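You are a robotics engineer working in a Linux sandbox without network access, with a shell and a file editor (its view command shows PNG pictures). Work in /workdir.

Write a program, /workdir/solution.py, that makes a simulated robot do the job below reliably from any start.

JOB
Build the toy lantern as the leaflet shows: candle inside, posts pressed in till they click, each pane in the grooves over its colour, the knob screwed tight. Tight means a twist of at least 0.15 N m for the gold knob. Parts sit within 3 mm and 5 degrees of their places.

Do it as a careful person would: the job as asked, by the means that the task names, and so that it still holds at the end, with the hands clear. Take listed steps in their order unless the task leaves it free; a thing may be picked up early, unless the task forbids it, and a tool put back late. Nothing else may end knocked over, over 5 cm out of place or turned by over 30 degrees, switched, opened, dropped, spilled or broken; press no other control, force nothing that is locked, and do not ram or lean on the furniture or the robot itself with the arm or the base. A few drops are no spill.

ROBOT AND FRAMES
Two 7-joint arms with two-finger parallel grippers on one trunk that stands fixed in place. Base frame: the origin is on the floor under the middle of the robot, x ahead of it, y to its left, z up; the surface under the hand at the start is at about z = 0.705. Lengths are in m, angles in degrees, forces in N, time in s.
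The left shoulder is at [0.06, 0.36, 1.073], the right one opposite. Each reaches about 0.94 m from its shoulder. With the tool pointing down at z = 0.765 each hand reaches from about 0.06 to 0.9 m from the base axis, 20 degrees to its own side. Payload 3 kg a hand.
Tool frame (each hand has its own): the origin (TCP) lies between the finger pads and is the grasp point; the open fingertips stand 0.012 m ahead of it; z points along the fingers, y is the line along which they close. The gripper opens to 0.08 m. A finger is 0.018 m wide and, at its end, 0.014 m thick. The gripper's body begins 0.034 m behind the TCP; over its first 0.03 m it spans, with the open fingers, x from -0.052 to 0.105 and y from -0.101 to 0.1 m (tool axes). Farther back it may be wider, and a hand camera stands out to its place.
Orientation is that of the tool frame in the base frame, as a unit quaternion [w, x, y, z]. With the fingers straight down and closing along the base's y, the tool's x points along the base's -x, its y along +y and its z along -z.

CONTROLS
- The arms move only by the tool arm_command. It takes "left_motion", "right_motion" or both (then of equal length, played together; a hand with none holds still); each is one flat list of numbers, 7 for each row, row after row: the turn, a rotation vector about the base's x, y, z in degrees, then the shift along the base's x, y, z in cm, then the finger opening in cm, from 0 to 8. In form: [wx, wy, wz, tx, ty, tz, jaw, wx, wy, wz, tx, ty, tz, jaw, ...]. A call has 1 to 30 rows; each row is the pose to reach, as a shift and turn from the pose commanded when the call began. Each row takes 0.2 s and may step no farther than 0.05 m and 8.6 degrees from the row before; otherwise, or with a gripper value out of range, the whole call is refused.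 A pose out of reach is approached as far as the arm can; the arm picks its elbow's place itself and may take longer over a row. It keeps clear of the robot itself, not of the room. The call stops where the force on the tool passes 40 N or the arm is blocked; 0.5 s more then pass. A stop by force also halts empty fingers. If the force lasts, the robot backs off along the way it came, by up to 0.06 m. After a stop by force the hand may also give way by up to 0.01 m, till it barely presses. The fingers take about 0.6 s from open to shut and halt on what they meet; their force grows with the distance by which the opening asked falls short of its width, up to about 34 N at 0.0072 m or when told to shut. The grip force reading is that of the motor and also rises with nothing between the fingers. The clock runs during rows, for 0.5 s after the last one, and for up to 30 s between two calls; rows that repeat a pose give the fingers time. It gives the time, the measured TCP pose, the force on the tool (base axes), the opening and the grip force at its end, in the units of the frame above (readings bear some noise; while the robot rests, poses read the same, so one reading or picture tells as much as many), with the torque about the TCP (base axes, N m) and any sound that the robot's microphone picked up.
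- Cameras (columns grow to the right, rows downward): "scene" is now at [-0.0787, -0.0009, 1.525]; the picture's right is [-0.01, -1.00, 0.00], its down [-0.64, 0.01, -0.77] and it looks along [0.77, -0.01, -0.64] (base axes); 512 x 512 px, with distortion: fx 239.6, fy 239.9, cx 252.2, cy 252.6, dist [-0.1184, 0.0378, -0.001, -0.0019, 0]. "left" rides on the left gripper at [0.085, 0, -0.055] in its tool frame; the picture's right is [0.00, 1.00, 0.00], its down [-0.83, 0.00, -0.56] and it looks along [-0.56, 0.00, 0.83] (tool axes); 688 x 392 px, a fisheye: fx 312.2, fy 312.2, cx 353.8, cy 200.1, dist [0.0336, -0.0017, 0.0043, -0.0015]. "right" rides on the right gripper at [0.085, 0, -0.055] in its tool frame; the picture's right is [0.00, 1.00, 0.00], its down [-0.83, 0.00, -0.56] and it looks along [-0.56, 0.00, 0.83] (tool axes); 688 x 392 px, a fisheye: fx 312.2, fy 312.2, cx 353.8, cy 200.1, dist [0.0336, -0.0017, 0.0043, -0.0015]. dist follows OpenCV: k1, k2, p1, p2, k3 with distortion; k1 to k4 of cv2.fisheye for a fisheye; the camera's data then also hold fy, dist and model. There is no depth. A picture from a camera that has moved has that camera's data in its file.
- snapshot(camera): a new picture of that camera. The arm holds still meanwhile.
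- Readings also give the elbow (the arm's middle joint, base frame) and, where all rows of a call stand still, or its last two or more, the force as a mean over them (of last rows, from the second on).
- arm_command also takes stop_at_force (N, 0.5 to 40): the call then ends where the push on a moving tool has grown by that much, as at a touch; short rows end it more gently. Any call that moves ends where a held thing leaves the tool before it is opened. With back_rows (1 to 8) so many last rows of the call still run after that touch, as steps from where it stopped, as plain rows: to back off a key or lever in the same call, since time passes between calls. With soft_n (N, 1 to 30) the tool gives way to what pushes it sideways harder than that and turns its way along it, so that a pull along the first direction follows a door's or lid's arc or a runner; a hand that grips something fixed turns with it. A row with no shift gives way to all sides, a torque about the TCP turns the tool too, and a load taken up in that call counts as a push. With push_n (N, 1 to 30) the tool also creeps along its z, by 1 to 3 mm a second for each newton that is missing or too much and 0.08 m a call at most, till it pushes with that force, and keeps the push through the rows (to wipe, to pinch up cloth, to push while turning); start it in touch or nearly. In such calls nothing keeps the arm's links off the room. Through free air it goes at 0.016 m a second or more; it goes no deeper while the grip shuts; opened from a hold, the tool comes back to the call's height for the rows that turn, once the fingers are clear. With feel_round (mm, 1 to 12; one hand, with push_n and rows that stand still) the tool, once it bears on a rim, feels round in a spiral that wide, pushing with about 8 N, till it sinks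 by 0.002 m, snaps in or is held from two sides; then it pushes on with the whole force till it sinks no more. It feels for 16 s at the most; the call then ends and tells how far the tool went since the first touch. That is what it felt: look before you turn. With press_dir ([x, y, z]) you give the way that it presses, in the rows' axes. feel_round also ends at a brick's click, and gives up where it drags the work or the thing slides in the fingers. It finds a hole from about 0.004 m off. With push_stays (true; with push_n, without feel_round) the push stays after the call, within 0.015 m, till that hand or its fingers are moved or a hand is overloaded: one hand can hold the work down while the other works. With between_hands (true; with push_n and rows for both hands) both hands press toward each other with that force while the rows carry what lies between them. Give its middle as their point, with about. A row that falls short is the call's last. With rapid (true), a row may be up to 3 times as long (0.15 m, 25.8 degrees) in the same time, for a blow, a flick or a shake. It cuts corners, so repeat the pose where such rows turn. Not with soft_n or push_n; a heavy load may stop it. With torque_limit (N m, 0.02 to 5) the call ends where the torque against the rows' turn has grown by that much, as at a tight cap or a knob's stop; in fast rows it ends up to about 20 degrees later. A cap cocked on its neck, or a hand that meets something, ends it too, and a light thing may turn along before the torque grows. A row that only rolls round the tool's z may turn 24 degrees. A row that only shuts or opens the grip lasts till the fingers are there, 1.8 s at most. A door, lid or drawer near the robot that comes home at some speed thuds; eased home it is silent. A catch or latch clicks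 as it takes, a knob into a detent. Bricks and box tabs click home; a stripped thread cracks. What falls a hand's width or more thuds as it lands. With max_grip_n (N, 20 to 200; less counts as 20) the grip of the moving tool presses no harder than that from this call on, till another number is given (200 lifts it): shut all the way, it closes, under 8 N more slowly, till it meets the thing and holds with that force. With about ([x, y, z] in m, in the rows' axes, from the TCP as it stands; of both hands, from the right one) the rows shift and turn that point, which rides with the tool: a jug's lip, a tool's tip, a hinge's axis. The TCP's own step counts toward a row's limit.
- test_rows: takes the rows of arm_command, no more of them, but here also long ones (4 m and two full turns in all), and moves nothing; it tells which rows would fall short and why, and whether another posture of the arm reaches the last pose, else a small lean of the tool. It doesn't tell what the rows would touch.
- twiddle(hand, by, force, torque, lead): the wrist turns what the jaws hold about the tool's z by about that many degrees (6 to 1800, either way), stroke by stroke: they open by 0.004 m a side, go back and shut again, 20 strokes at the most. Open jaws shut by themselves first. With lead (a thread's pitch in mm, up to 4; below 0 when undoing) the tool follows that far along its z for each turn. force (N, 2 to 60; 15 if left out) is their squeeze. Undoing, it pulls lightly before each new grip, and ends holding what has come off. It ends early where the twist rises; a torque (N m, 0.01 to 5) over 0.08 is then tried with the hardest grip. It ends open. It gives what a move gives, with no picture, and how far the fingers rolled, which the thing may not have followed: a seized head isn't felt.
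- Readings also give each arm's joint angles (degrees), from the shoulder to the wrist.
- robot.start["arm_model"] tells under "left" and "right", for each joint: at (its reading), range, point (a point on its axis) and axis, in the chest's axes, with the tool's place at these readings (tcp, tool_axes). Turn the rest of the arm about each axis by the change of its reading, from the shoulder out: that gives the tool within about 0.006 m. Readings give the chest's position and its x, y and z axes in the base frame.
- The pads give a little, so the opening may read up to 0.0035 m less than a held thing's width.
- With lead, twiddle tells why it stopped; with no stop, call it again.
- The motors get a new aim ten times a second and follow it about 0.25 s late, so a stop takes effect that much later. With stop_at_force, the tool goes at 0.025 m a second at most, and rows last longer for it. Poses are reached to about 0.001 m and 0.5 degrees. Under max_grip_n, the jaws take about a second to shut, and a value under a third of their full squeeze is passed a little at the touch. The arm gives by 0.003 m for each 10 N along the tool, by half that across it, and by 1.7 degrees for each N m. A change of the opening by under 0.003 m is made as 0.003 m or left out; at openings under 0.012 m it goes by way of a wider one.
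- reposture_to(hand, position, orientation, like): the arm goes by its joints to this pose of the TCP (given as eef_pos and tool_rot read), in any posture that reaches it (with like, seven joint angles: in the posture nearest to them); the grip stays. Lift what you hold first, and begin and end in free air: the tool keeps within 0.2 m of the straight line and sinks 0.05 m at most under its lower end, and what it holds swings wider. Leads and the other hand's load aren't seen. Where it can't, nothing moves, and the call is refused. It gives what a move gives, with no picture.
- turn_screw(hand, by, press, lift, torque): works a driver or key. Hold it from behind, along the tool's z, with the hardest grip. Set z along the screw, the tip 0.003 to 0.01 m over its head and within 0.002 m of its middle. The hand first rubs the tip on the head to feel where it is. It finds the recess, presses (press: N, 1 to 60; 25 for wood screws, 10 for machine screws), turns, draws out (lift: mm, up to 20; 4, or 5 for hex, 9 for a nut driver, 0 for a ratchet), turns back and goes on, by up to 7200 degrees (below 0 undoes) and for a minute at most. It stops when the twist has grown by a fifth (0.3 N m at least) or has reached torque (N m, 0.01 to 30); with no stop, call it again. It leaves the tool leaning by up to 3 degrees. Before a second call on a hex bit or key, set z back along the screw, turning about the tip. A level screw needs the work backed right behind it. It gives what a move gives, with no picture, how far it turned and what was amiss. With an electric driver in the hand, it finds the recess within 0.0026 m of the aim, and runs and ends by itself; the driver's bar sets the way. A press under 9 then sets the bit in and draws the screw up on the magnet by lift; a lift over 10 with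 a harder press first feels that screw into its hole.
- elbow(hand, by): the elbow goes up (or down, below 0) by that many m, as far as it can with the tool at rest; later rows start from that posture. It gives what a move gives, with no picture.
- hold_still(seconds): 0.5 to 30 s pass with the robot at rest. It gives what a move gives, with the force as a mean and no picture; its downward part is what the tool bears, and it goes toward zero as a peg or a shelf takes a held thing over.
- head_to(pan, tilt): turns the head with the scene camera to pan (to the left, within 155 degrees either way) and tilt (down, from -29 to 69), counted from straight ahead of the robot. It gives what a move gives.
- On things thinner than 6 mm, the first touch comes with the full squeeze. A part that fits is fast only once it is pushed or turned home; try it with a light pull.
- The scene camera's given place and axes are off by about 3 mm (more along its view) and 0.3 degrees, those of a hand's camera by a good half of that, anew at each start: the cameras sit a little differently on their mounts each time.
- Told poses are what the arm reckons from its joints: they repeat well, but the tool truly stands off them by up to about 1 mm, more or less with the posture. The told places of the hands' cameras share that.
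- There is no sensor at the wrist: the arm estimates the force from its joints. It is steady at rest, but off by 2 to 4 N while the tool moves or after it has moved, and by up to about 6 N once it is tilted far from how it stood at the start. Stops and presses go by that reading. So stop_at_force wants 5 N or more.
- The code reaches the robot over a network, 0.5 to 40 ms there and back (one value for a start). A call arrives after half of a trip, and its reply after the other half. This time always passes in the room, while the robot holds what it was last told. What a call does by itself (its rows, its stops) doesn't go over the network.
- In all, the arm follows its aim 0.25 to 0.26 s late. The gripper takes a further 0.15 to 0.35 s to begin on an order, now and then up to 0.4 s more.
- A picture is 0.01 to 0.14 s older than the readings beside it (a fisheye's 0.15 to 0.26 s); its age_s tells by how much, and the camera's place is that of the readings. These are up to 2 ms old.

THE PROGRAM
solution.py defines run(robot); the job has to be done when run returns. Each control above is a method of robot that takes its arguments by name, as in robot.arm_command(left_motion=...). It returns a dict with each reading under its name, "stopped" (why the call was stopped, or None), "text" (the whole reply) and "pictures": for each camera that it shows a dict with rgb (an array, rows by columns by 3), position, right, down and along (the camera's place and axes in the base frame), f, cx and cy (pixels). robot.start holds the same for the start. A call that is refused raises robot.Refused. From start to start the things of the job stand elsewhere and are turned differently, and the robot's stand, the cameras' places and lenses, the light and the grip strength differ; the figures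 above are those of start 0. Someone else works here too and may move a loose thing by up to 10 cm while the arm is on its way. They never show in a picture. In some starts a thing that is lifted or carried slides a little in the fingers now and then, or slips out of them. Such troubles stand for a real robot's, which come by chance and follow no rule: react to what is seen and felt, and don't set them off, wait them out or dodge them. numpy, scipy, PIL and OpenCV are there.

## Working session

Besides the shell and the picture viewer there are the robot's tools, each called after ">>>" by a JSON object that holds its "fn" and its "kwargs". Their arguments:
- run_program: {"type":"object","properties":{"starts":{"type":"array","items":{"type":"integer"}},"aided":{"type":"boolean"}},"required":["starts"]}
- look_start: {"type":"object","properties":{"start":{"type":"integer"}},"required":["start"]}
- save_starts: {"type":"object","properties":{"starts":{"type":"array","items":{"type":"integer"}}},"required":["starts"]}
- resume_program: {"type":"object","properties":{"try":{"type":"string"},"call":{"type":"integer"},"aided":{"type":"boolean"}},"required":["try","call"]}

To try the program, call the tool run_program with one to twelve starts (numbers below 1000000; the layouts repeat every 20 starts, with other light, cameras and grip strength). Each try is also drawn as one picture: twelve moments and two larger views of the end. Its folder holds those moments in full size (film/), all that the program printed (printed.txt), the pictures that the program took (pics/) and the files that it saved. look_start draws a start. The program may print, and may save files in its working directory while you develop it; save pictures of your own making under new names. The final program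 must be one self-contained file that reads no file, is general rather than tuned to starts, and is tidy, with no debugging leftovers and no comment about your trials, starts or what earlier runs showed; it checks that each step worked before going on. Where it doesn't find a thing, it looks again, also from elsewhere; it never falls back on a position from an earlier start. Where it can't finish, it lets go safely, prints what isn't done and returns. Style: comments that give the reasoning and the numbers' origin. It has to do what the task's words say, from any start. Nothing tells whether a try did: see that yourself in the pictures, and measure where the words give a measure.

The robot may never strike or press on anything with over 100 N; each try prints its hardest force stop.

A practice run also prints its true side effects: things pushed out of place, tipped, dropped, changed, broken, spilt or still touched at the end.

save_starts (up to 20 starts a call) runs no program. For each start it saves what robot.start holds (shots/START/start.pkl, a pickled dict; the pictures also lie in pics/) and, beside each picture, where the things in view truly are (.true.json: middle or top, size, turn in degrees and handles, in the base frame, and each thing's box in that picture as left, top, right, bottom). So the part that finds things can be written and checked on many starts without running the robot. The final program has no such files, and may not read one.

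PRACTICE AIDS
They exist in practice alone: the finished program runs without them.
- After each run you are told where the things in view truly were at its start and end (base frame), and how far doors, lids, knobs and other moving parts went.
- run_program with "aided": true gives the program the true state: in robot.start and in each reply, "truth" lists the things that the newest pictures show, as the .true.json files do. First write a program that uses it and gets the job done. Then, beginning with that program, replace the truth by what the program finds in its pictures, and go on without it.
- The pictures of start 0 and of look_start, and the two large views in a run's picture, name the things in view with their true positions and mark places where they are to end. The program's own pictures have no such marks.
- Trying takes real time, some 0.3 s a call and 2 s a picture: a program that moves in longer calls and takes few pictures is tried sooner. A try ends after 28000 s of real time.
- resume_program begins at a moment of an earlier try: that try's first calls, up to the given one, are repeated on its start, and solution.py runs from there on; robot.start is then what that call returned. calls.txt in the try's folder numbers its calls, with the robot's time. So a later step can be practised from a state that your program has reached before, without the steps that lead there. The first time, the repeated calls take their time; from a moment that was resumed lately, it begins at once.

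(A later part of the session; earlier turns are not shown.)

>>> {"fn": "run_program", "kwargs": {"starts": [592,593,594,595,596,597,598,599,600,601,602,603]}}

```text
start 592: the program ran to its end; ended at 741 s after 529 calls; force stops 0; side effects: none; picture: runs/062_start592/film.png
truly, at the start (base frame, m): lantern base middle [0.688, -0.02, 0.72], turned 163.0 degrees; toy candle middle [0.622, 0.165, 0.734], turned 21.0 degrees; red picture pane middle [0.732, -0.26, 0.759], turned -90.0 degrees; yellow picture pane middle [0.672, -0.26, 0.759], turned -90.0 degrees; yellow picture pane middle [0.552, -0.26, 0.759], turned -90.0 degrees; red picture pane middle [0.612, -0.26, 0.759], turned -90.0 degrees; square lantern roof middle [0.584, -0.402, 0.758], turned -90.0 degrees; green lantern bead middle [0.567, -0.049, 0.713], turned -143.0 degrees; round lantern roof middle [0.715, -0.406, 0.724], turned -153.0 degrees; lantern post middle [0.709, 0.319, 0.774], turned -94.0 degrees; lantern post middle [0.704, 0.259, 0.774], turned -94.0 degrees; lantern post middle [0.7, 0.2, 0.774], turned -94.0 degrees; lantern post middle [0.695, 0.14, 0.774], turned -94.0 degrees; gold knob middle [0.529, 0.231, 0.721], turned -100.0 degrees; tray of lantern posts middle [0.642, 0.234, 0.715], turned -94.0 degrees; tray of lantern panes middle [0.64, -0.34, 0.716], turned -90.0 degrees
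truly, at the end (base frame, m): lantern base middle [0.689, -0.018, 0.72], turned 159.0 degrees; yellow picture pane middle [0.65, -0.004, 0.778], turned -111.0 degrees; red picture pane middle [0.675, -0.057, 0.778], turned 159.0 degrees; square lantern roof middle [0.689, -0.019, 0.878], turned -111.0 degrees; green lantern bead middle [0.689, -0.018, 0.879], turned -116.0 degrees; round lantern roof middle [0.689, -0.019, 0.901], turned -156.0 degrees; lantern post middle [0.635, -0.043, 0.777], turned -21.0 degrees; lantern post middle [0.714, -0.072, 0.777], turned -21.0 degrees; lantern post middle [0.665, 0.036, 0.777], turned -111.0 degrees; gold knob middle [0.689, -0.019, 0.926], turned -83.0 degrees; tray of lantern panes middle [0.641, -0.34, 0.716], turned -90.0 degrees; tray of lantern posts middle [0.642, 0.234, 0.715], turned -94.0 degrees
truly, parts that move: left birch drawer slides from 0 (shut) to 304 (open) mm: 0 at the start, 0 to 0 on the way, 0 at the end; top grey drawer slides from 0 (shut) to 296 (open) mm: 0 at the start, 0 to 0 on the way, 0 at the end; middle birch drawer slides from 0 (shut) to 304 (open) mm: 0 at the start, 0 to 0 on the way, 0 at the end
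Looking for the candle again.
The lantern is built and its knob is tight.

start 593: the program ran to its end; ended at 697 s after 481 calls; force stops 0; side effects: none; picture: runs/062_start593/film.png
truly, at the start (base frame, m): lantern base middle [0.706, -0.01, 0.72], turned 65.0 degrees; toy candle middle [0.474, 0.184, 0.729], turned -95.0 degrees; red picture pane middle [0.732, -0.21, 0.759], turned -90.0 degrees; yellow picture pane middle [0.672, -0.21, 0.759], turned -90.0 degrees; yellow picture pane middle [0.552, -0.21, 0.759], turned -90.0 degrees; red picture pane middle [0.612, -0.21, 0.759], turned -90.0 degrees; square lantern roof middle [0.584, -0.352, 0.758], turned -90.0 degrees; green lantern bead middle [0.638, 0.219, 0.718], turned -48.0 degrees; round lantern roof middle [0.72, -0.345, 0.724], turned -90.0 degrees; lantern post middle [0.705, 0.38, 0.774], turned -90.0 degrees; lantern post middle [0.705, 0.32, 0.774], turned -90.0 degrees; lantern post middle [0.705, 0.26, 0.774], turned -90.0 degrees; lantern post middle [0.705, 0.2, 0.774], turned -90.0 degrees; gold knob middle [0.502, 0.004, 0.716], turned 107.0 degrees; tray of lantern posts middle [0.645, 0.29, 0.715], turned -90.0 degrees; tray of lantern panes middle [0.64, -0.29, 0.716], turned -90.0 degrees
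truly, at the end (base frame, m): lantern base middle [0.709, -0.012, 0.72], turned 65.0 degrees; yellow picture pane middle [0.691, -0.05, 0.778], turned 155.0 degrees; red picture pane middle [0.672, 0.005, 0.778], turned -115.0 degrees; square lantern roof middle [0.709, -0.011, 0.878], turned -25.0 degrees; green lantern bead middle [0.709, -0.011, 0.879], turned -44.0 degrees; round lantern roof middle [0.709, -0.011, 0.901], turned -85.0 degrees; lantern post middle [0.729, -0.068, 0.777], turned -26.0 degrees; lantern post middle [0.689, 0.044, 0.777], turned -25.0 degrees; lantern post middle [0.653, -0.032, 0.777], turned -115.0 degrees; gold knob middle [0.709, -0.011, 0.926], turned 161.0 degrees; tray of lantern panes middle [0.64, -0.29, 0.716], turned -90.0 degrees; tray of lantern posts middle [0.645, 0.29, 0.715], turned -90.0 degrees
truly, parts that move: left birch drawer slides from 0 (shut) to 304 (open) mm: 0 at the start, 0 to 0 on the way, 0 at the end; top grey drawer slides from 0 (shut) to 296 (open) mm: 0 at the start, 0 to 0 on the way, 0 at the end; middle birch drawer slides from 0 (shut) to 304 (open) mm: 0 at the start, 0 to 0 on the way, 0 at the end
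The lantern is built and its knob is tight.

start 594: the program ran to its end; ended at 761 s after 525 calls; force stops 0; side effects: none; picture: runs/062_start594/film.png
truly, at the start (base frame, m): lantern base middle [0.619, -0.115, 0.72], turned 138.0 degrees; toy candle middle [0.476, -0.083, 0.729], turned 37.0 degrees; red picture pane middle [0.632, -0.31, 0.759], turned -90.0 degrees; yellow picture pane middle [0.572, -0.31, 0.759], turned -90.0 degrees; yellow picture pane middle [0.452, -0.31, 0.759], turned -90.0 degrees; red picture pane middle [0.512, -0.31, 0.759], turned -90.0 degrees; square lantern roof middle [0.484, -0.452, 0.758], turned -90.0 degrees; green lantern bead middle [0.433, 0.206, 0.718], turned 100.0 degrees; round lantern roof middle [0.62, -0.445, 0.724], turned -90.0 degrees; lantern post middle [0.613, 0.243, 0.774], turned -96.0 degrees; lantern post middle [0.607, 0.183, 0.774], turned -96.0 degrees; lantern post middle [0.601, 0.124, 0.774], turned -96.0 degrees; lantern post middle [0.594, 0.064, 0.774], turned -96.0 degrees; gold knob middle [0.539, 0.254, 0.721], turned -40.0 degrees; tray of lantern panes middle [0.54, -0.39, 0.716], turned -90.0 degrees; tray of lantern posts middle [0.544, 0.16, 0.715], turned -96.0 degrees
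truly, at the end (base frame, m): lantern base middle [0.615, -0.117, 0.72], turned 137.0 degrees; yellow picture pane middle [0.584, -0.088, 0.778], turned -133.0 degrees; red picture pane middle [0.586, -0.147, 0.778], turned 137.0 degrees; square lantern roof middle [0.614, -0.116, 0.878], turned -43.0 degrees; round lantern roof middle [0.615, -0.116, 0.901], turned -88.0 degrees; lantern post middle [0.555, -0.119, 0.777], turned -43.0 degrees; lantern post middle [0.613, -0.058, 0.777], turned -133.0 degrees; lantern post middle [0.616, -0.176, 0.777], turned -133.0 degrees; gold knob middle [0.614, -0.116, 0.926], turned 42.0 degrees; tray of lantern panes middle [0.54, -0.39, 0.716], turned -90.0 degrees; tray of lantern posts middle [0.544, 0.16, 0.715], turned -96.0 degrees; blue cylinder block middle [0.758, -0.393, 0.724], turned -73.0 degrees; green hexagon block middle [0.758, -0.499, 0.724], turned -39.0 degrees; yellow triangle block middle [0.785, -0.443, 0.724], turned -56.0 degrees; blue stacking ring middle [0.735, -0.27, 0.714], turned -90.0 degrees; middle birch drawer middle [0.531, -0.478, 0.591], slid to 0.0 (shut 0.0, open 0.304)
truly, parts that move: left birch drawer slides from 0 (shut) to 304 (open) mm: 0 at the start, 0 to 0 on the way, 0 at the end; top grey drawer slides from 0 (shut) to 296 (open) mm: 0 at the start, 0 to 0 on the way, 0 at the end; middle birch drawer slides from 0 (shut) to 304 (open) mm: 0 at the start, 0 to 0 on the way, 0 at the end
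The red pane is set down again.
The lantern is built and its knob is tight.

start 595: the program ran to its end; ended at 704 s after 490 calls; force stops 0; side effects: none; picture: runs/062_start595/film.png
truly, at the start (base frame, m): lantern base middle [0.505, -0.109, 0.72], turned -35.0 degrees; toy candle middle [0.349, -0.131, 0.729], turned -10.0 degrees; red picture pane middle [0.582, -0.31, 0.759], turned -90.0 degrees; yellow picture pane middle [0.522, -0.31, 0.759], turned -90.0 degrees; yellow picture pane middle [0.402, -0.31, 0.759], turned -90.0 degrees; red picture pane middle [0.462, -0.31, 0.759], turned -90.0 degrees; square lantern roof middle [0.434, -0.452, 0.758], turned -90.0 degrees; green lantern bead middle [0.373, 0.369, 0.713], turned 128.0 degrees; round lantern roof middle [0.57, -0.445, 0.724], turned -90.0 degrees; lantern post middle [0.542, 0.256, 0.774], turned -86.0 degrees; lantern post middle [0.546, 0.197, 0.774], turned -86.0 degrees; lantern post middle [0.551, 0.137, 0.774], turned -86.0 degrees; lantern post middle [0.555, 0.077, 0.774], turned -86.0 degrees; gold knob middle [0.408, 0.185, 0.721], turned -20.0 degrees; lantern leaflet middle [0.799, 0.087, 0.838], turned -100.0 degrees; tray of lantern panes middle [0.49, -0.39, 0.716], turned -90.0 degrees
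truly, at the end (base frame, m): lantern base middle [0.504, -0.112, 0.72], turned -31.0 degrees; red picture pane middle [0.483, -0.148, 0.778], turned 148.0 degrees; yellow picture pane middle [0.469, -0.09, 0.778], turned -121.0 degrees; square lantern roof middle [0.504, -0.111, 0.878], turned -31.0 degrees; round lantern roof middle [0.504, -0.111, 0.901], turned -89.0 degrees; lantern post middle [0.446, -0.126, 0.777], turned -31.0 degrees; lantern post middle [0.518, -0.17, 0.777], turned -31.0 degrees; lantern post middle [0.49, -0.054, 0.777], turned -122.0 degrees; gold knob middle [0.504, -0.111, 0.926], turned 29.0 degrees; tray of lantern panes middle [0.49, -0.39, 0.716], turned -90.0 degrees; blue cylinder block middle [0.708, -0.393, 0.724], turned -73.0 degrees; green hexagon block middle [0.708, -0.499, 0.724], turned -39.0 degrees; yellow triangle block middle [0.735, -0.443, 0.724], turned -56.0 degrees; tray of lantern posts middle [0.489, 0.163, 0.715], turned -86.0 degrees; blue stacking ring middle [0.685, -0.27, 0.714], turned -90.0 degrees; red cube block middle [0.73, -0.34, 0.721], turned -90.0 degrees
truly, parts that move: shape sorter lid turns from 0 (shut) to 115 (open) degrees: -0 at the start, -0 to -0 on the way, -0 at the end; left birch drawer slides from 0 (shut) to 304 (open) mm: 0 at the start, 0 to 0 on the way, 0 at the end; top grey drawer slides from 0 (shut) to 296 (open) mm: 0 at the start, 0 to 0 on the way, 0 at the end; middle birch drawer slides from 0 (shut) to 304 (open) mm: 0 at the start, 0 to 0 on the way, 0 at the end
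The lantern is built and its knob is tight.

start 596: the program ran to its end; ended at 692 s after 486 calls; force stops 0; side effects: none; picture: runs/062_start596/film.png
truly, at the start (base frame, m): lantern base middle [0.489, 0.038, 0.72], turned 100.0 degrees; toy candle middle [0.427, 0.42, 0.734], turned -61.0 degrees; red picture pane middle [0.532, -0.16, 0.759], turned -90.0 degrees; yellow picture pane middle [0.472, -0.16, 0.759], turned -90.0 degrees; yellow picture pane middle [0.352, -0.16, 0.759], turned -90.0 degrees; red picture pane middle [0.412, -0.16, 0.759], turned -90.0 degrees; square lantern roof middle [0.384, -0.302, 0.758], turned -90.0 degrees; green lantern bead middle [0.328, 0.441, 0.718], turned 60.0 degrees; round lantern roof middle [0.503, -0.317, 0.724], turned 88.0 degrees; lantern post middle [0.505, 0.43, 0.774], turned -90.0 degrees; lantern post middle [0.505, 0.37, 0.774], turned -90.0 degrees; lantern post middle [0.505, 0.31, 0.774], turned -90.0 degrees; lantern post middle [0.505, 0.25, 0.774], turned -90.0 degrees; gold knob middle [0.339, 0.072, 0.716], turned -163.0 degrees; shape sorter lid middle [0.813, -0.265, 0.794], turned to -0.0 degrees (shut 0.0, open 115.0); red cube block middle [0.68, -0.19, 0.721], turned -90.0 degrees
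truly, at the end (base frame, m): lantern base middle [0.492, 0.04, 0.72], turned 99.0 degrees; red picture pane middle [0.451, 0.033, 0.778], turned -80.0 degrees; yellow picture pane middle [0.499, -0.001, 0.778], turned -171.0 degrees; square lantern roof middle [0.492, 0.039, 0.878], turned -80.0 degrees; green lantern bead middle [0.492, 0.039, 0.879], turned 39.0 degrees; round lantern roof middle [0.492, 0.039, 0.901], turned 86.0 degrees; lantern post middle [0.443, 0.074, 0.777], turned 10.0 degrees; lantern post middle [0.457, -0.009, 0.777], turned 10.0 degrees; lantern post middle [0.54, 0.005, 0.777], turned 10.0 degrees; gold knob middle [0.492, 0.039, 0.926], turned -122.0 degrees; tray of lantern posts middle [0.445, 0.34, 0.715], turned -90.0 degrees; glockenspiel mallet middle [0.562, -0.52, 0.713], turned -90.0 degrees; green hexagon block middle [0.658, -0.349, 0.724], turned -39.0 degrees; tray of lantern panes middle [0.44, -0.24, 0.716], turned -90.0 degrees; toy glockenspiel middle [0.65, -0.52, 0.718], turned -90.0 degrees; yellow triangle block middle [0.685, -0.293, 0.724], turned -56.0 degrees
truly, parts that move: shape sorter lid turns from 0 (shut) to 115 (open) degrees: -0 at the start, -0 to -0 on the way, -0 at the end; left birch drawer slides from 0 (shut) to 304 (open) mm: 0 at the start, 0 to 0 on the way, 0 at the end; top grey drawer slides from 0 (shut) to 296 (open) mm: 0 at the start, 0 to 0 on the way, 0 at the end; middle birch drawer slides from 0 (shut) to 304 (open) mm: 0 at the start, 0 to 0 on the way, 0 at the end
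The lantern is built and its knob is tight.

start 597: the program ran to its end; ended at 873 s after 581 calls; force stops 0; side effects: none; picture: runs/062_start597/film.png
truly, at the start (base frame, m): lantern base middle [0.606, -0.069, 0.72], turned 123.0 degrees; toy candle middle [0.528, 0.167, 0.734], turned 19.0 degrees; red picture pane middle [0.633, -0.254, 0.759], turned -93.0 degrees; yellow picture pane middle [0.573, -0.251, 0.759], turned -93.0 degrees; yellow picture pane middle [0.453, -0.245, 0.759], turned -93.0 degrees; red picture pane middle [0.513, -0.248, 0.759], turned -93.0 degrees; square lantern roof middle [0.479, -0.389, 0.758], turned -93.0 degrees; green lantern bead middle [0.43, 0.115, 0.718], turned 108.0 degrees; round lantern roof middle [0.623, -0.36, 0.724], turned -109.0 degrees; lantern post middle [0.609, 0.321, 0.774], turned -93.0 degrees; lantern post middle [0.605, 0.261, 0.774], turned -93.0 degrees; lantern post middle [0.602, 0.202, 0.774], turned -93.0 degrees; lantern post middle [0.598, 0.142, 0.774], turned -93.0 degrees; gold knob middle [0.43, 0.309, 0.721], turned -167.0 degrees; tray of lantern posts middle [0.543, 0.235, 0.715], turned -93.0 degrees; tray of lantern panes middle [0.538, -0.329, 0.716], turned -93.0 degrees
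truly, at the end (base frame, m): lantern base middle [0.607, -0.066, 0.72], turned 122.0 degrees; yellow picture pane middle [0.585, -0.031, 0.778], turned -148.0 degrees; yellow picture pane middle [0.63, -0.102, 0.778], turned -148.0 degrees; red picture pane middle [0.572, -0.089, 0.778], turned 122.0 degrees; square lantern roof middle [0.607, -0.066, 0.878], turned -58.0 degrees; round lantern roof middle [0.606, -0.066, 0.901], turned -108.0 degrees; lantern post middle [0.549, -0.053, 0.777], turned -58.0 degrees; lantern post middle [0.594, -0.124, 0.777], turned -57.0 degrees; lantern post middle [0.665, -0.08, 0.777], turned -59.0 degrees; lantern post middle [0.621, -0.008, 0.777], turned -148.0 degrees; gold knob middle [0.607, -0.066, 0.926], turned -117.0 degrees; tray of lantern panes middle [0.538, -0.329, 0.716], turned -93.0 degrees; tray of lantern posts middle [0.544, 0.235, 0.715], turned -93.0 degrees; green hexagon block middle [0.758, -0.449, 0.724], turned -39.0 degrees; blue cylinder block middle [0.758, -0.343, 0.724], turned -73.0 degrees; glockenspiel mallet middle [0.662, -0.62, 0.713], turned -90.0 degrees
truly, parts that move: left birch drawer slides from 0 (shut) to 304 (open) mm: 0 at the start, 0 to 0 on the way, 0 at the end; top grey drawer slides from 0 (shut) to 296 (open) mm: 0 at the start, 0 to 0 on the way, 0 at the end; middle birch drawer slides from 0 (shut) to 304 (open) mm: 0 at the start, 0 to 0 on the way, 0 at the end
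The bead can't be gripped where it is: trying to draw it clear.
Looking for the bead again.
The knob can't be gripped where it is: trying to draw it clear.
Looking for the knob again.
The lantern is built and its knob is tight.

start 598: the program ran to its end; ended at 679 s after 485 calls; force stops 0; side effects: none; picture: runs/062_start598/film.png
truly, at the start (base frame, m): lantern base middle [0.618, -0.101, 0.72], turned 105.0 degrees; toy candle middle [0.507, 0.155, 0.734], turned -32.0 degrees; red picture pane middle [0.682, -0.31, 0.759], turned -90.0 degrees; yellow picture pane middle [0.622, -0.31, 0.759], turned -90.0 degrees; yellow picture pane middle [0.502, -0.31, 0.759], turned -90.0 degrees; red picture pane middle [0.562, -0.31, 0.759], turned -90.0 degrees; square lantern roof middle [0.534, -0.452, 0.758], turned -90.0 degrees; green lantern bead middle [0.507, -0.163, 0.713], turned 27.0 degrees; round lantern roof middle [0.655, -0.418, 0.724], turned 93.0 degrees; lantern post middle [0.655, 0.28, 0.774], turned -90.0 degrees; lantern post middle [0.655, 0.22, 0.774], turned -90.0 degrees; lantern post middle [0.655, 0.16, 0.774], turned -90.0 degrees; lantern post middle [0.655, 0.1, 0.774], turned -90.0 degrees; gold knob middle [0.436, 0.204, 0.716], turned 91.0 degrees; tray of lantern posts middle [0.595, 0.19, 0.715], turned -90.0 degrees; tray of lantern panes middle [0.59, -0.39, 0.716], turned -90.0 degrees
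truly, at the end (base frame, m): lantern base middle [0.62, -0.101, 0.72], turned 104.0 degrees; yellow picture pane middle [0.63, -0.142, 0.778], turned -166.0 degrees; yellow picture pane middle [0.61, -0.061, 0.778], turned -166.0 degrees; red picture pane middle [0.58, -0.112, 0.778], turned -76.0 degrees; square lantern roof middle [0.62, -0.101, 0.878], turned -76.0 degrees; round lantern roof middle [0.619, -0.101, 0.901], turned 92.0 degrees; lantern post middle [0.569, -0.071, 0.777], turned 14.0 degrees; lantern post middle [0.589, -0.152, 0.777], turned 14.0 degrees; lantern post middle [0.65, -0.051, 0.777], turned -76.0 degrees; lantern post middle [0.671, -0.132, 0.777], turned -166.0 degrees; gold knob middle [0.62, -0.101, 0.926], turned 113.0 degrees; tray of lantern panes middle [0.59, -0.39, 0.716], turned -90.0 degrees; tray of lantern posts middle [0.595, 0.19, 0.715], turned -90.0 degrees; middle birch drawer middle [0.581, -0.478, 0.591], slid to 0.0 (shut 0.0, open 0.304)
truly, parts that move: left birch drawer slides from 0 (shut) to 304 (open) mm: 0 at the start, 0 to 0 on the way, 0 at the end; top grey drawer slides from 0 (shut) to 296 (open) mm: 0 at the start, 0 to 0 on the way, 0 at the end; middle birch drawer slides from 0 (shut) to 304 (open) mm: 0 at the start, 0 to 0 on the way, 0 at the end
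The lantern is built and its knob is tight.

start 599: the program ran to its end; ended at 1020 s after 673 calls; force stops 0; side effects: none; picture: runs/062_start599/film.png
truly, at the start (base frame, m): lantern base middle [0.716, -0.075, 0.72], turned 7.0 degrees; toy candle middle [0.588, -0.059, 0.729], turned 53.0 degrees; red picture pane middle [0.733, -0.251, 0.759], turned -91.0 degrees; yellow picture pane middle [0.673, -0.25, 0.759], turned -91.0 degrees; yellow picture pane middle [0.553, -0.248, 0.759], turned -91.0 degrees; red picture pane middle [0.613, -0.249, 0.759], turned -91.0 degrees; square lantern roof middle [0.584, -0.39, 0.758], turned -91.0 degrees; green lantern bead middle [0.625, 0.319, 0.718], turned -31.0 degrees; round lantern roof middle [0.72, -0.385, 0.724], turned -91.0 degrees; lantern post middle [0.705, 0.33, 0.774], turned -90.0 degrees; lantern post middle [0.705, 0.27, 0.774], turned -90.0 degrees; lantern post middle [0.705, 0.21, 0.774], turned -90.0 degrees; lantern post middle [0.705, 0.15, 0.774], turned -90.0 degrees; gold knob middle [0.528, 0.176, 0.721], turned 91.0 degrees; tray of lantern posts middle [0.645, 0.24, 0.715], turned -90.0 degrees; tray of lantern panes middle [0.641, -0.329, 0.716], turned -91.0 degrees
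truly, at the end (base frame, m): lantern base middle [0.715, -0.073, 0.72], turned 6.0 degrees; yellow picture pane middle [0.673, -0.077, 0.778], turned -84.0 degrees; red picture pane middle [0.719, -0.114, 0.778], turned -174.0 degrees; square lantern roof middle [0.714, -0.072, 0.878], turned -84.0 degrees; green lantern bead middle [0.715, -0.073, 0.879], turned -23.0 degrees; round lantern roof middle [0.714, -0.073, 0.901], turned -82.0 degrees; lantern post middle [0.677, -0.119, 0.777], turned 6.0 degrees; lantern post middle [0.669, -0.035, 0.777], turned -84.0 degrees; lantern post middle [0.761, -0.11, 0.777], turned -84.0 degrees; gold knob middle [0.714, -0.072, 0.926], turned -126.0 degrees; tray of lantern panes middle [0.64, -0.329, 0.716], turned -91.0 degrees; tray of lantern posts middle [0.646, 0.24, 0.715], turned -90.0 degrees
truly, parts that move: left birch drawer slides from 0 (shut) to 304 (open) mm: 0 at the start, 0 to 0 on the way, 0 at the end; top grey drawer slides from 0 (shut) to 296 (open) mm: 0 at the start, 0 to 0 on the way, 0 at the end; middle birch drawer slides from 0 (shut) to 304 (open) mm: 0 at the start, 0 to 0 on the way, 0 at the end
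The square roof slipped out of the fingers.
The square roof is not seen in its place: looking for it.
Looking for the bead again.
The bead can't be gripped where it is: trying to draw it clear.
Looking for the bead again.
The knob can't be gripped where it is: trying to draw it clear.
Looking for the knob again.
The lantern is built and its knob is tight.

start 600: the program ran to its end; ended at 679 s after 481 calls; force stops 0; side effects: none; picture: runs/062_start600/film.png
truly, at the start (base frame, m): lantern base middle [0.659, 0.052, 0.72], turned 100.0 degrees; toy candle middle [0.543, 0.009, 0.729], turned -113.0 degrees; red picture pane middle [0.682, -0.16, 0.759], turned -90.0 degrees; yellow picture pane middle [0.622, -0.16, 0.759], turned -90.0 degrees; yellow picture pane middle [0.502, -0.16, 0.759], turned -90.0 degrees; red picture pane middle [0.562, -0.16, 0.759], turned -90.0 degrees; square lantern roof middle [0.534, -0.302, 0.758], turned -90.0 degrees; green lantern bead middle [0.579, 0.422, 0.718], turned 60.0 degrees; round lantern roof middle [0.655, -0.268, 0.724], turned 95.0 degrees; lantern post middle [0.65, 0.389, 0.774], turned -94.0 degrees; lantern post middle [0.646, 0.329, 0.774], turned -94.0 degrees; lantern post middle [0.642, 0.27, 0.774], turned -94.0 degrees; lantern post middle [0.638, 0.21, 0.774], turned -94.0 degrees; gold knob middle [0.508, 0.363, 0.721], turned 74.0 degrees; tray of lantern posts middle [0.584, 0.304, 0.715], turned -94.0 degrees; tray of lantern panes middle [0.59, -0.24, 0.716], turned -90.0 degrees
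truly, at the end (base frame, m): lantern base middle [0.662, 0.054, 0.72], turned 102.0 degrees; yellow picture pane middle [0.67, 0.013, 0.778], turned -168.0 degrees; red picture pane middle [0.62, 0.044, 0.778], turned -78.0 degrees; square lantern roof middle [0.661, 0.054, 0.878], turned -77.0 degrees; green lantern bead middle [0.661, 0.054, 0.879], turned 133.0 degrees; round lantern roof middle [0.661, 0.054, 0.901], turned 92.0 degrees; lantern post middle [0.612, 0.086, 0.777], turned 12.0 degrees; lantern post middle [0.629, 0.004, 0.777], turned 12.0 degrees; lantern post middle [0.712, 0.021, 0.777], turned 12.0 degrees; gold knob middle [0.661, 0.054, 0.926], turned 119.0 degrees; tray of lantern posts middle [0.584, 0.304, 0.715], turned -94.0 degrees; tray of lantern panes middle [0.588, -0.24, 0.716], turned -90.0 degrees; glockenspiel mallet middle [0.712, -0.52, 0.713], turned -90.0 degrees
truly, parts that move: left birch drawer slides from 0 (shut) to 304 (open) mm: 0 at the start, 0 to 0 on the way, 0 at the end; middle birch drawer slides from 0 (shut) to 304 (open) mm: 0 at the start, 0 to 0 on the way, 0 at the end; top grey drawer slides from 0 (shut) to 296 (open) mm: 0 at the start, 0 to 0 on the way, 0 at the end
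The lantern is built and its knob is tight.

start 601: the program ran to its end; ended at 684 s after 484 calls; force stops 0; side effects: none; picture: runs/062_start601/film.png
truly, at the start (base frame, m): lantern base middle [0.699, -0.13, 0.72], turned -23.0 degrees; toy candle middle [0.508, -0.056, 0.729], turned 108.0 degrees; red picture pane middle [0.732, -0.36, 0.759], turned -90.0 degrees; yellow picture pane middle [0.672, -0.36, 0.759], turned -90.0 degrees; yellow picture pane middle [0.552, -0.36, 0.759], turned -90.0 degrees; red picture pane middle [0.612, -0.36, 0.759], turned -90.0 degrees; square lantern roof middle [0.584, -0.502, 0.758], turned -90.0 degrees; green lantern bead middle [0.535, -0.122, 0.713], turned -80.0 degrees; round lantern roof middle [0.715, -0.469, 0.724], turned -134.0 degrees; lantern post middle [0.705, 0.23, 0.774], turned -90.0 degrees; lantern post middle [0.705, 0.17, 0.774], turned -90.0 degrees; lantern post middle [0.705, 0.11, 0.774], turned -90.0 degrees; lantern post middle [0.705, 0.05, 0.774], turned -90.0 degrees; gold knob middle [0.614, 0.065, 0.721], turned -3.0 degrees; tray of lantern posts middle [0.645, 0.14, 0.715], turned -90.0 degrees; tray of lantern panes middle [0.64, -0.44, 0.716], turned -90.0 degrees
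truly, at the end (base frame, m): lantern base middle [0.702, -0.13, 0.72], turned -24.0 degrees; toy candle middle [0.703, -0.13, 0.753], turned 84.0 degrees; red picture pane middle [0.719, -0.092, 0.778], turned 156.0 degrees; yellow picture pane middle [0.741, -0.147, 0.778], turned -114.0 degrees; yellow picture pane middle [0.664, -0.114, 0.778], turned -113.0 degrees; red picture pane middle [0.686, -0.168, 0.778], turned 157.0 degrees; square lantern roof middle [0.702, -0.131, 0.878], turned -24.0 degrees; green lantern bead middle [0.702, -0.131, 0.879], turned -79.0 degrees; round lantern roof middle [0.702, -0.13, 0.901], turned -128.0 degrees; lantern post middle [0.757, -0.108, 0.777], turned -24.0 degrees; lantern post middle [0.68, -0.075, 0.777], turned -114.0 degrees; lantern post middle [0.724, -0.185, 0.777], turned -114.0 degrees; lantern post middle [0.647, -0.152, 0.777], turned -114.0 degrees; gold knob middle [0.702, -0.131, 0.926], turned 145.0 degrees; tray of lantern panes middle [0.64, -0.44, 0.716], turned -90.0 degrees
truly, parts that move: left birch drawer slides from 0 (shut) to 304 (open) mm: 0 at the start, 0 to 0 on the way, 0 at the end; top grey drawer slides from 0 (shut) to 296 (open) mm: 0 at the start, 0 to 0 on the way, 0 at the end; middle birch drawer slides from 0 (shut) to 304 (open) mm: 0 at the start, 0 to 0 on the way, 0 at the end
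The lantern is built and its knob is tight.

start 602: the program ran to its end; ended at 783 s after 555 calls; force stops 0; side effects: none; picture: runs/062_start602/film.png
truly, at the start (base frame, m): lantern base middle [0.573, -0.07, 0.72], turned 92.0 degrees; toy candle middle [0.449, -0.179, 0.729], turned 127.0 degrees; red picture pane middle [0.634, -0.308, 0.759], turned -91.0 degrees; yellow picture pane middle [0.574, -0.307, 0.759], turned -91.0 degrees; yellow picture pane middle [0.454, -0.304, 0.759], turned -91.0 degrees; red picture pane middle [0.514, -0.305, 0.759], turned -91.0 degrees; square lantern roof middle [0.484, -0.447, 0.758], turned -91.0 degrees; green lantern bead middle [0.379, 0.085, 0.713], turned -78.0 degrees; round lantern roof middle [0.623, -0.475, 0.724], turned 40.0 degrees; lantern post middle [0.61, 0.261, 0.774], turned -86.0 degrees; lantern post middle [0.613, 0.202, 0.774], turned -86.0 degrees; lantern post middle [0.617, 0.142, 0.774], turned -86.0 degrees; lantern post middle [0.621, 0.082, 0.774], turned -86.0 degrees; gold knob middle [0.539, 0.251, 0.721], turned -130.0 degrees; tray of lantern panes middle [0.541, -0.386, 0.716], turned -91.0 degrees; tray of lantern posts middle [0.555, 0.168, 0.715], turned -86.0 degrees
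truly, at the end (base frame, m): lantern base middle [0.573, -0.07, 0.72], turned 90.0 degrees; red picture pane middle [0.532, -0.07, 0.778], turned -89.0 degrees; yellow picture pane middle [0.574, -0.112, 0.778], turned -179.0 degrees; square lantern roof middle [0.573, -0.07, 0.878], turned -90.0 degrees; round lantern roof middle [0.574, -0.07, 0.901], turned 48.0 degrees; lantern post middle [0.616, -0.112, 0.777], turned 0.0 degrees; lantern post middle [0.531, -0.029, 0.777], turned 1.0 degrees; lantern post middle [0.532, -0.113, 0.777], turned -90.0 degrees; gold knob middle [0.573, -0.07, 0.926], turned -79.0 degrees; tray of lantern panes middle [0.541, -0.386, 0.716], turned -91.0 degrees; tray of lantern posts middle [0.555, 0.168, 0.715], turned -86.0 degrees; blue cylinder block middle [0.758, -0.393, 0.724], turned -73.0 degrees; green hexagon block middle [0.758, -0.499, 0.724], turned -39.0 degrees; yellow triangle block middle [0.785, -0.443, 0.724], turned -56.0 degrees; middle birch drawer middle [0.531, -0.478, 0.591], slid to 0.0 (shut 0.0, open 0.304); blue stacking ring middle [0.735, -0.27, 0.714], turned -90.0 degrees
truly, parts that move: left birch drawer slides from 0 (shut) to 304 (open) mm: 0 at the start, 0 to 0 on the way, 0 at the end; top grey drawer slides from 0 (shut) to 296 (open) mm: 0 at the start, 0 to 0 on the way, 0 at the end; middle birch drawer slides from 0 (shut) to 304 (open) mm: 0 at the start, 0 to 0 on the way, 0 at the end
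The lantern is built and its knob is tight.

start 603: the program ran to its end; ended at 719 s after 510 calls; force stops 0; side effects: none; picture: runs/062_start603/film.png
truly, at the start (base frame, m): lantern base middle [0.503, 0.067, 0.72], turned -175.0 degrees; toy candle middle [0.489, 0.554, 0.729], turned 132.0 degrees; red picture pane middle [0.532, -0.16, 0.759], turned -90.0 degrees; yellow picture pane middle [0.472, -0.16, 0.759], turned -90.0 degrees; yellow picture pane middle [0.352, -0.16, 0.759], turned -90.0 degrees; red picture pane middle [0.412, -0.16, 0.759], turned -90.0 degrees; square lantern roof middle [0.384, -0.302, 0.758], turned -90.0 degrees; green lantern bead middle [0.318, 0.538, 0.713], turned 21.0 degrees; round lantern roof middle [0.52, -0.295, 0.724], turned -90.0 degrees; lantern post middle [0.505, 0.43, 0.774], turned -90.0 degrees; lantern post middle [0.505, 0.37, 0.774], turned -90.0 degrees; lantern post middle [0.505, 0.31, 0.774], turned -90.0 degrees; lantern post middle [0.505, 0.25, 0.774], turned -90.0 degrees; gold knob middle [0.286, 0.226, 0.716], turned 52.0 degrees; blue stacking ring middle [0.635, -0.12, 0.714], turned -90.0 degrees; red cube block middle [0.68, -0.19, 0.721], turned -90.0 degrees
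truly, at the end (base frame, m): lantern base middle [0.501, 0.068, 0.72], turned -174.0 degrees; red picture pane middle [0.505, 0.026, 0.778], turned -174.0 degrees; yellow picture pane middle [0.46, 0.064, 0.778], turned -84.0 degrees; square lantern roof middle [0.501, 0.068, 0.878], turned -84.0 degrees; green lantern bead middle [0.501, 0.068, 0.879], turned 87.0 degrees; round lantern roof middle [0.501, 0.068, 0.901], turned -84.0 degrees; lantern post middle [0.464, 0.022, 0.777], turned 6.0 degrees; lantern post middle [0.547, 0.03, 0.777], turned 6.0 degrees; lantern post middle [0.455, 0.106, 0.777], turned -84.0 degrees; gold knob middle [0.501, 0.068, 0.926], turned 75.0 degrees; tray of lantern posts middle [0.445, 0.34, 0.715], turned -90.0 degrees; glockenspiel mallet middle [0.562, -0.52, 0.713], turned -90.0 degrees; green hexagon block middle [0.658, -0.349, 0.724], turned -39.0 degrees; tray of lantern panes middle [0.441, -0.24, 0.716], turned -90.0 degrees; toy glockenspiel middle [0.65, -0.52, 0.718], turned -90.0 degrees; yellow triangle block middle [0.685, -0.293, 0.724], turned -56.0 degrees
truly, parts that move: shape sorter lid turns from 0 (shut) to 115 (open) degrees: -0 at the start, -0 to -0 on the way, -0 at the end; left birch drawer slides from 0 (shut) to 304 (open) mm: 0 at the start, 0 to 0 on the way, 0 at the end; top grey drawer slides from 0 (shut) to 296 (open) mm: 0 at the start, 0 to 0 on the way, 0 at the end; middle birch drawer slides from 0 (shut) to 304 (open) mm: 0 at the start, 0 to 0 on the way, 0 at the end
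The lantern is built and its knob is tight.
```

```bash
cd /workdir; cat dev/endcheck.py; python3 dev/endcheck.py 062 /tmp/end.png; python3 -c "
from PIL import Image; print(Image.open('/tmp/end.png').size)"
```

```text
# usage: endcheck.py prefix out.png -> for each run: last look into the open lantern and last picture
import sys,glob,json,re,numpy as np,cv2
exec(open('/workdir/src/a_geom.py').read())
rows=[]
for run in sorted(glob.glob(f'/workdir/runs/{sys.argv[1]}*')):
    pics=sorted(p for p in glob.glob(run+'/pics/*.json') if 'true' not in p and 'scene' not in p and not p.split('/')[-1].startswith('000'))
    info=[]
    for p in pics:
        d=json.load(open(p)); axes=np.array([d['right'],d['down'],d['along']]).T
        tool=pose(d['position'],Rotation.from_matrix(axes).as_matrix())@inverse(TOLD_MOUNT)
        info.append((p,tool,d))
    end=info[-1][1][:3,3]
    # pane inspections: upright tool ~42 mm off the middle, at about z .87
    pan=[i for i in info if abs(np.linalg.norm(i[1][:2,3]-end[:2])-0.042)<0.02 and 0.862<i[1][2,3]<0.888 and tilt_of(i[1])>178]
    tiles=[]
    for p,tool,d in (pan[-1],info[-1]):
        im=cv2.imread(p[:-5]+'.png')[::-1,::-1][:,120:560]
        im=np.clip(im*(150/np.percentile(im,90)),0,255).astype(np.uint8).copy()
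        cv2.putText(im,run[-3:]+' '+p.split('/')[-1][:3],(4,16),0,.55,(255,255,255),2)
        tiles.append(cv2.resize(im,(330,294),interpolation=cv2.INTER_AREA))
    rows.append(np.vstack(tiles))
while len(rows)%5: rows.append(rows[0]*0)
cv2.imwrite(sys.argv[2],np.vstack([np.hstack(rows[i:i+5]) for i in range(0,len(rows),5)]))
(1650, 1764)
```

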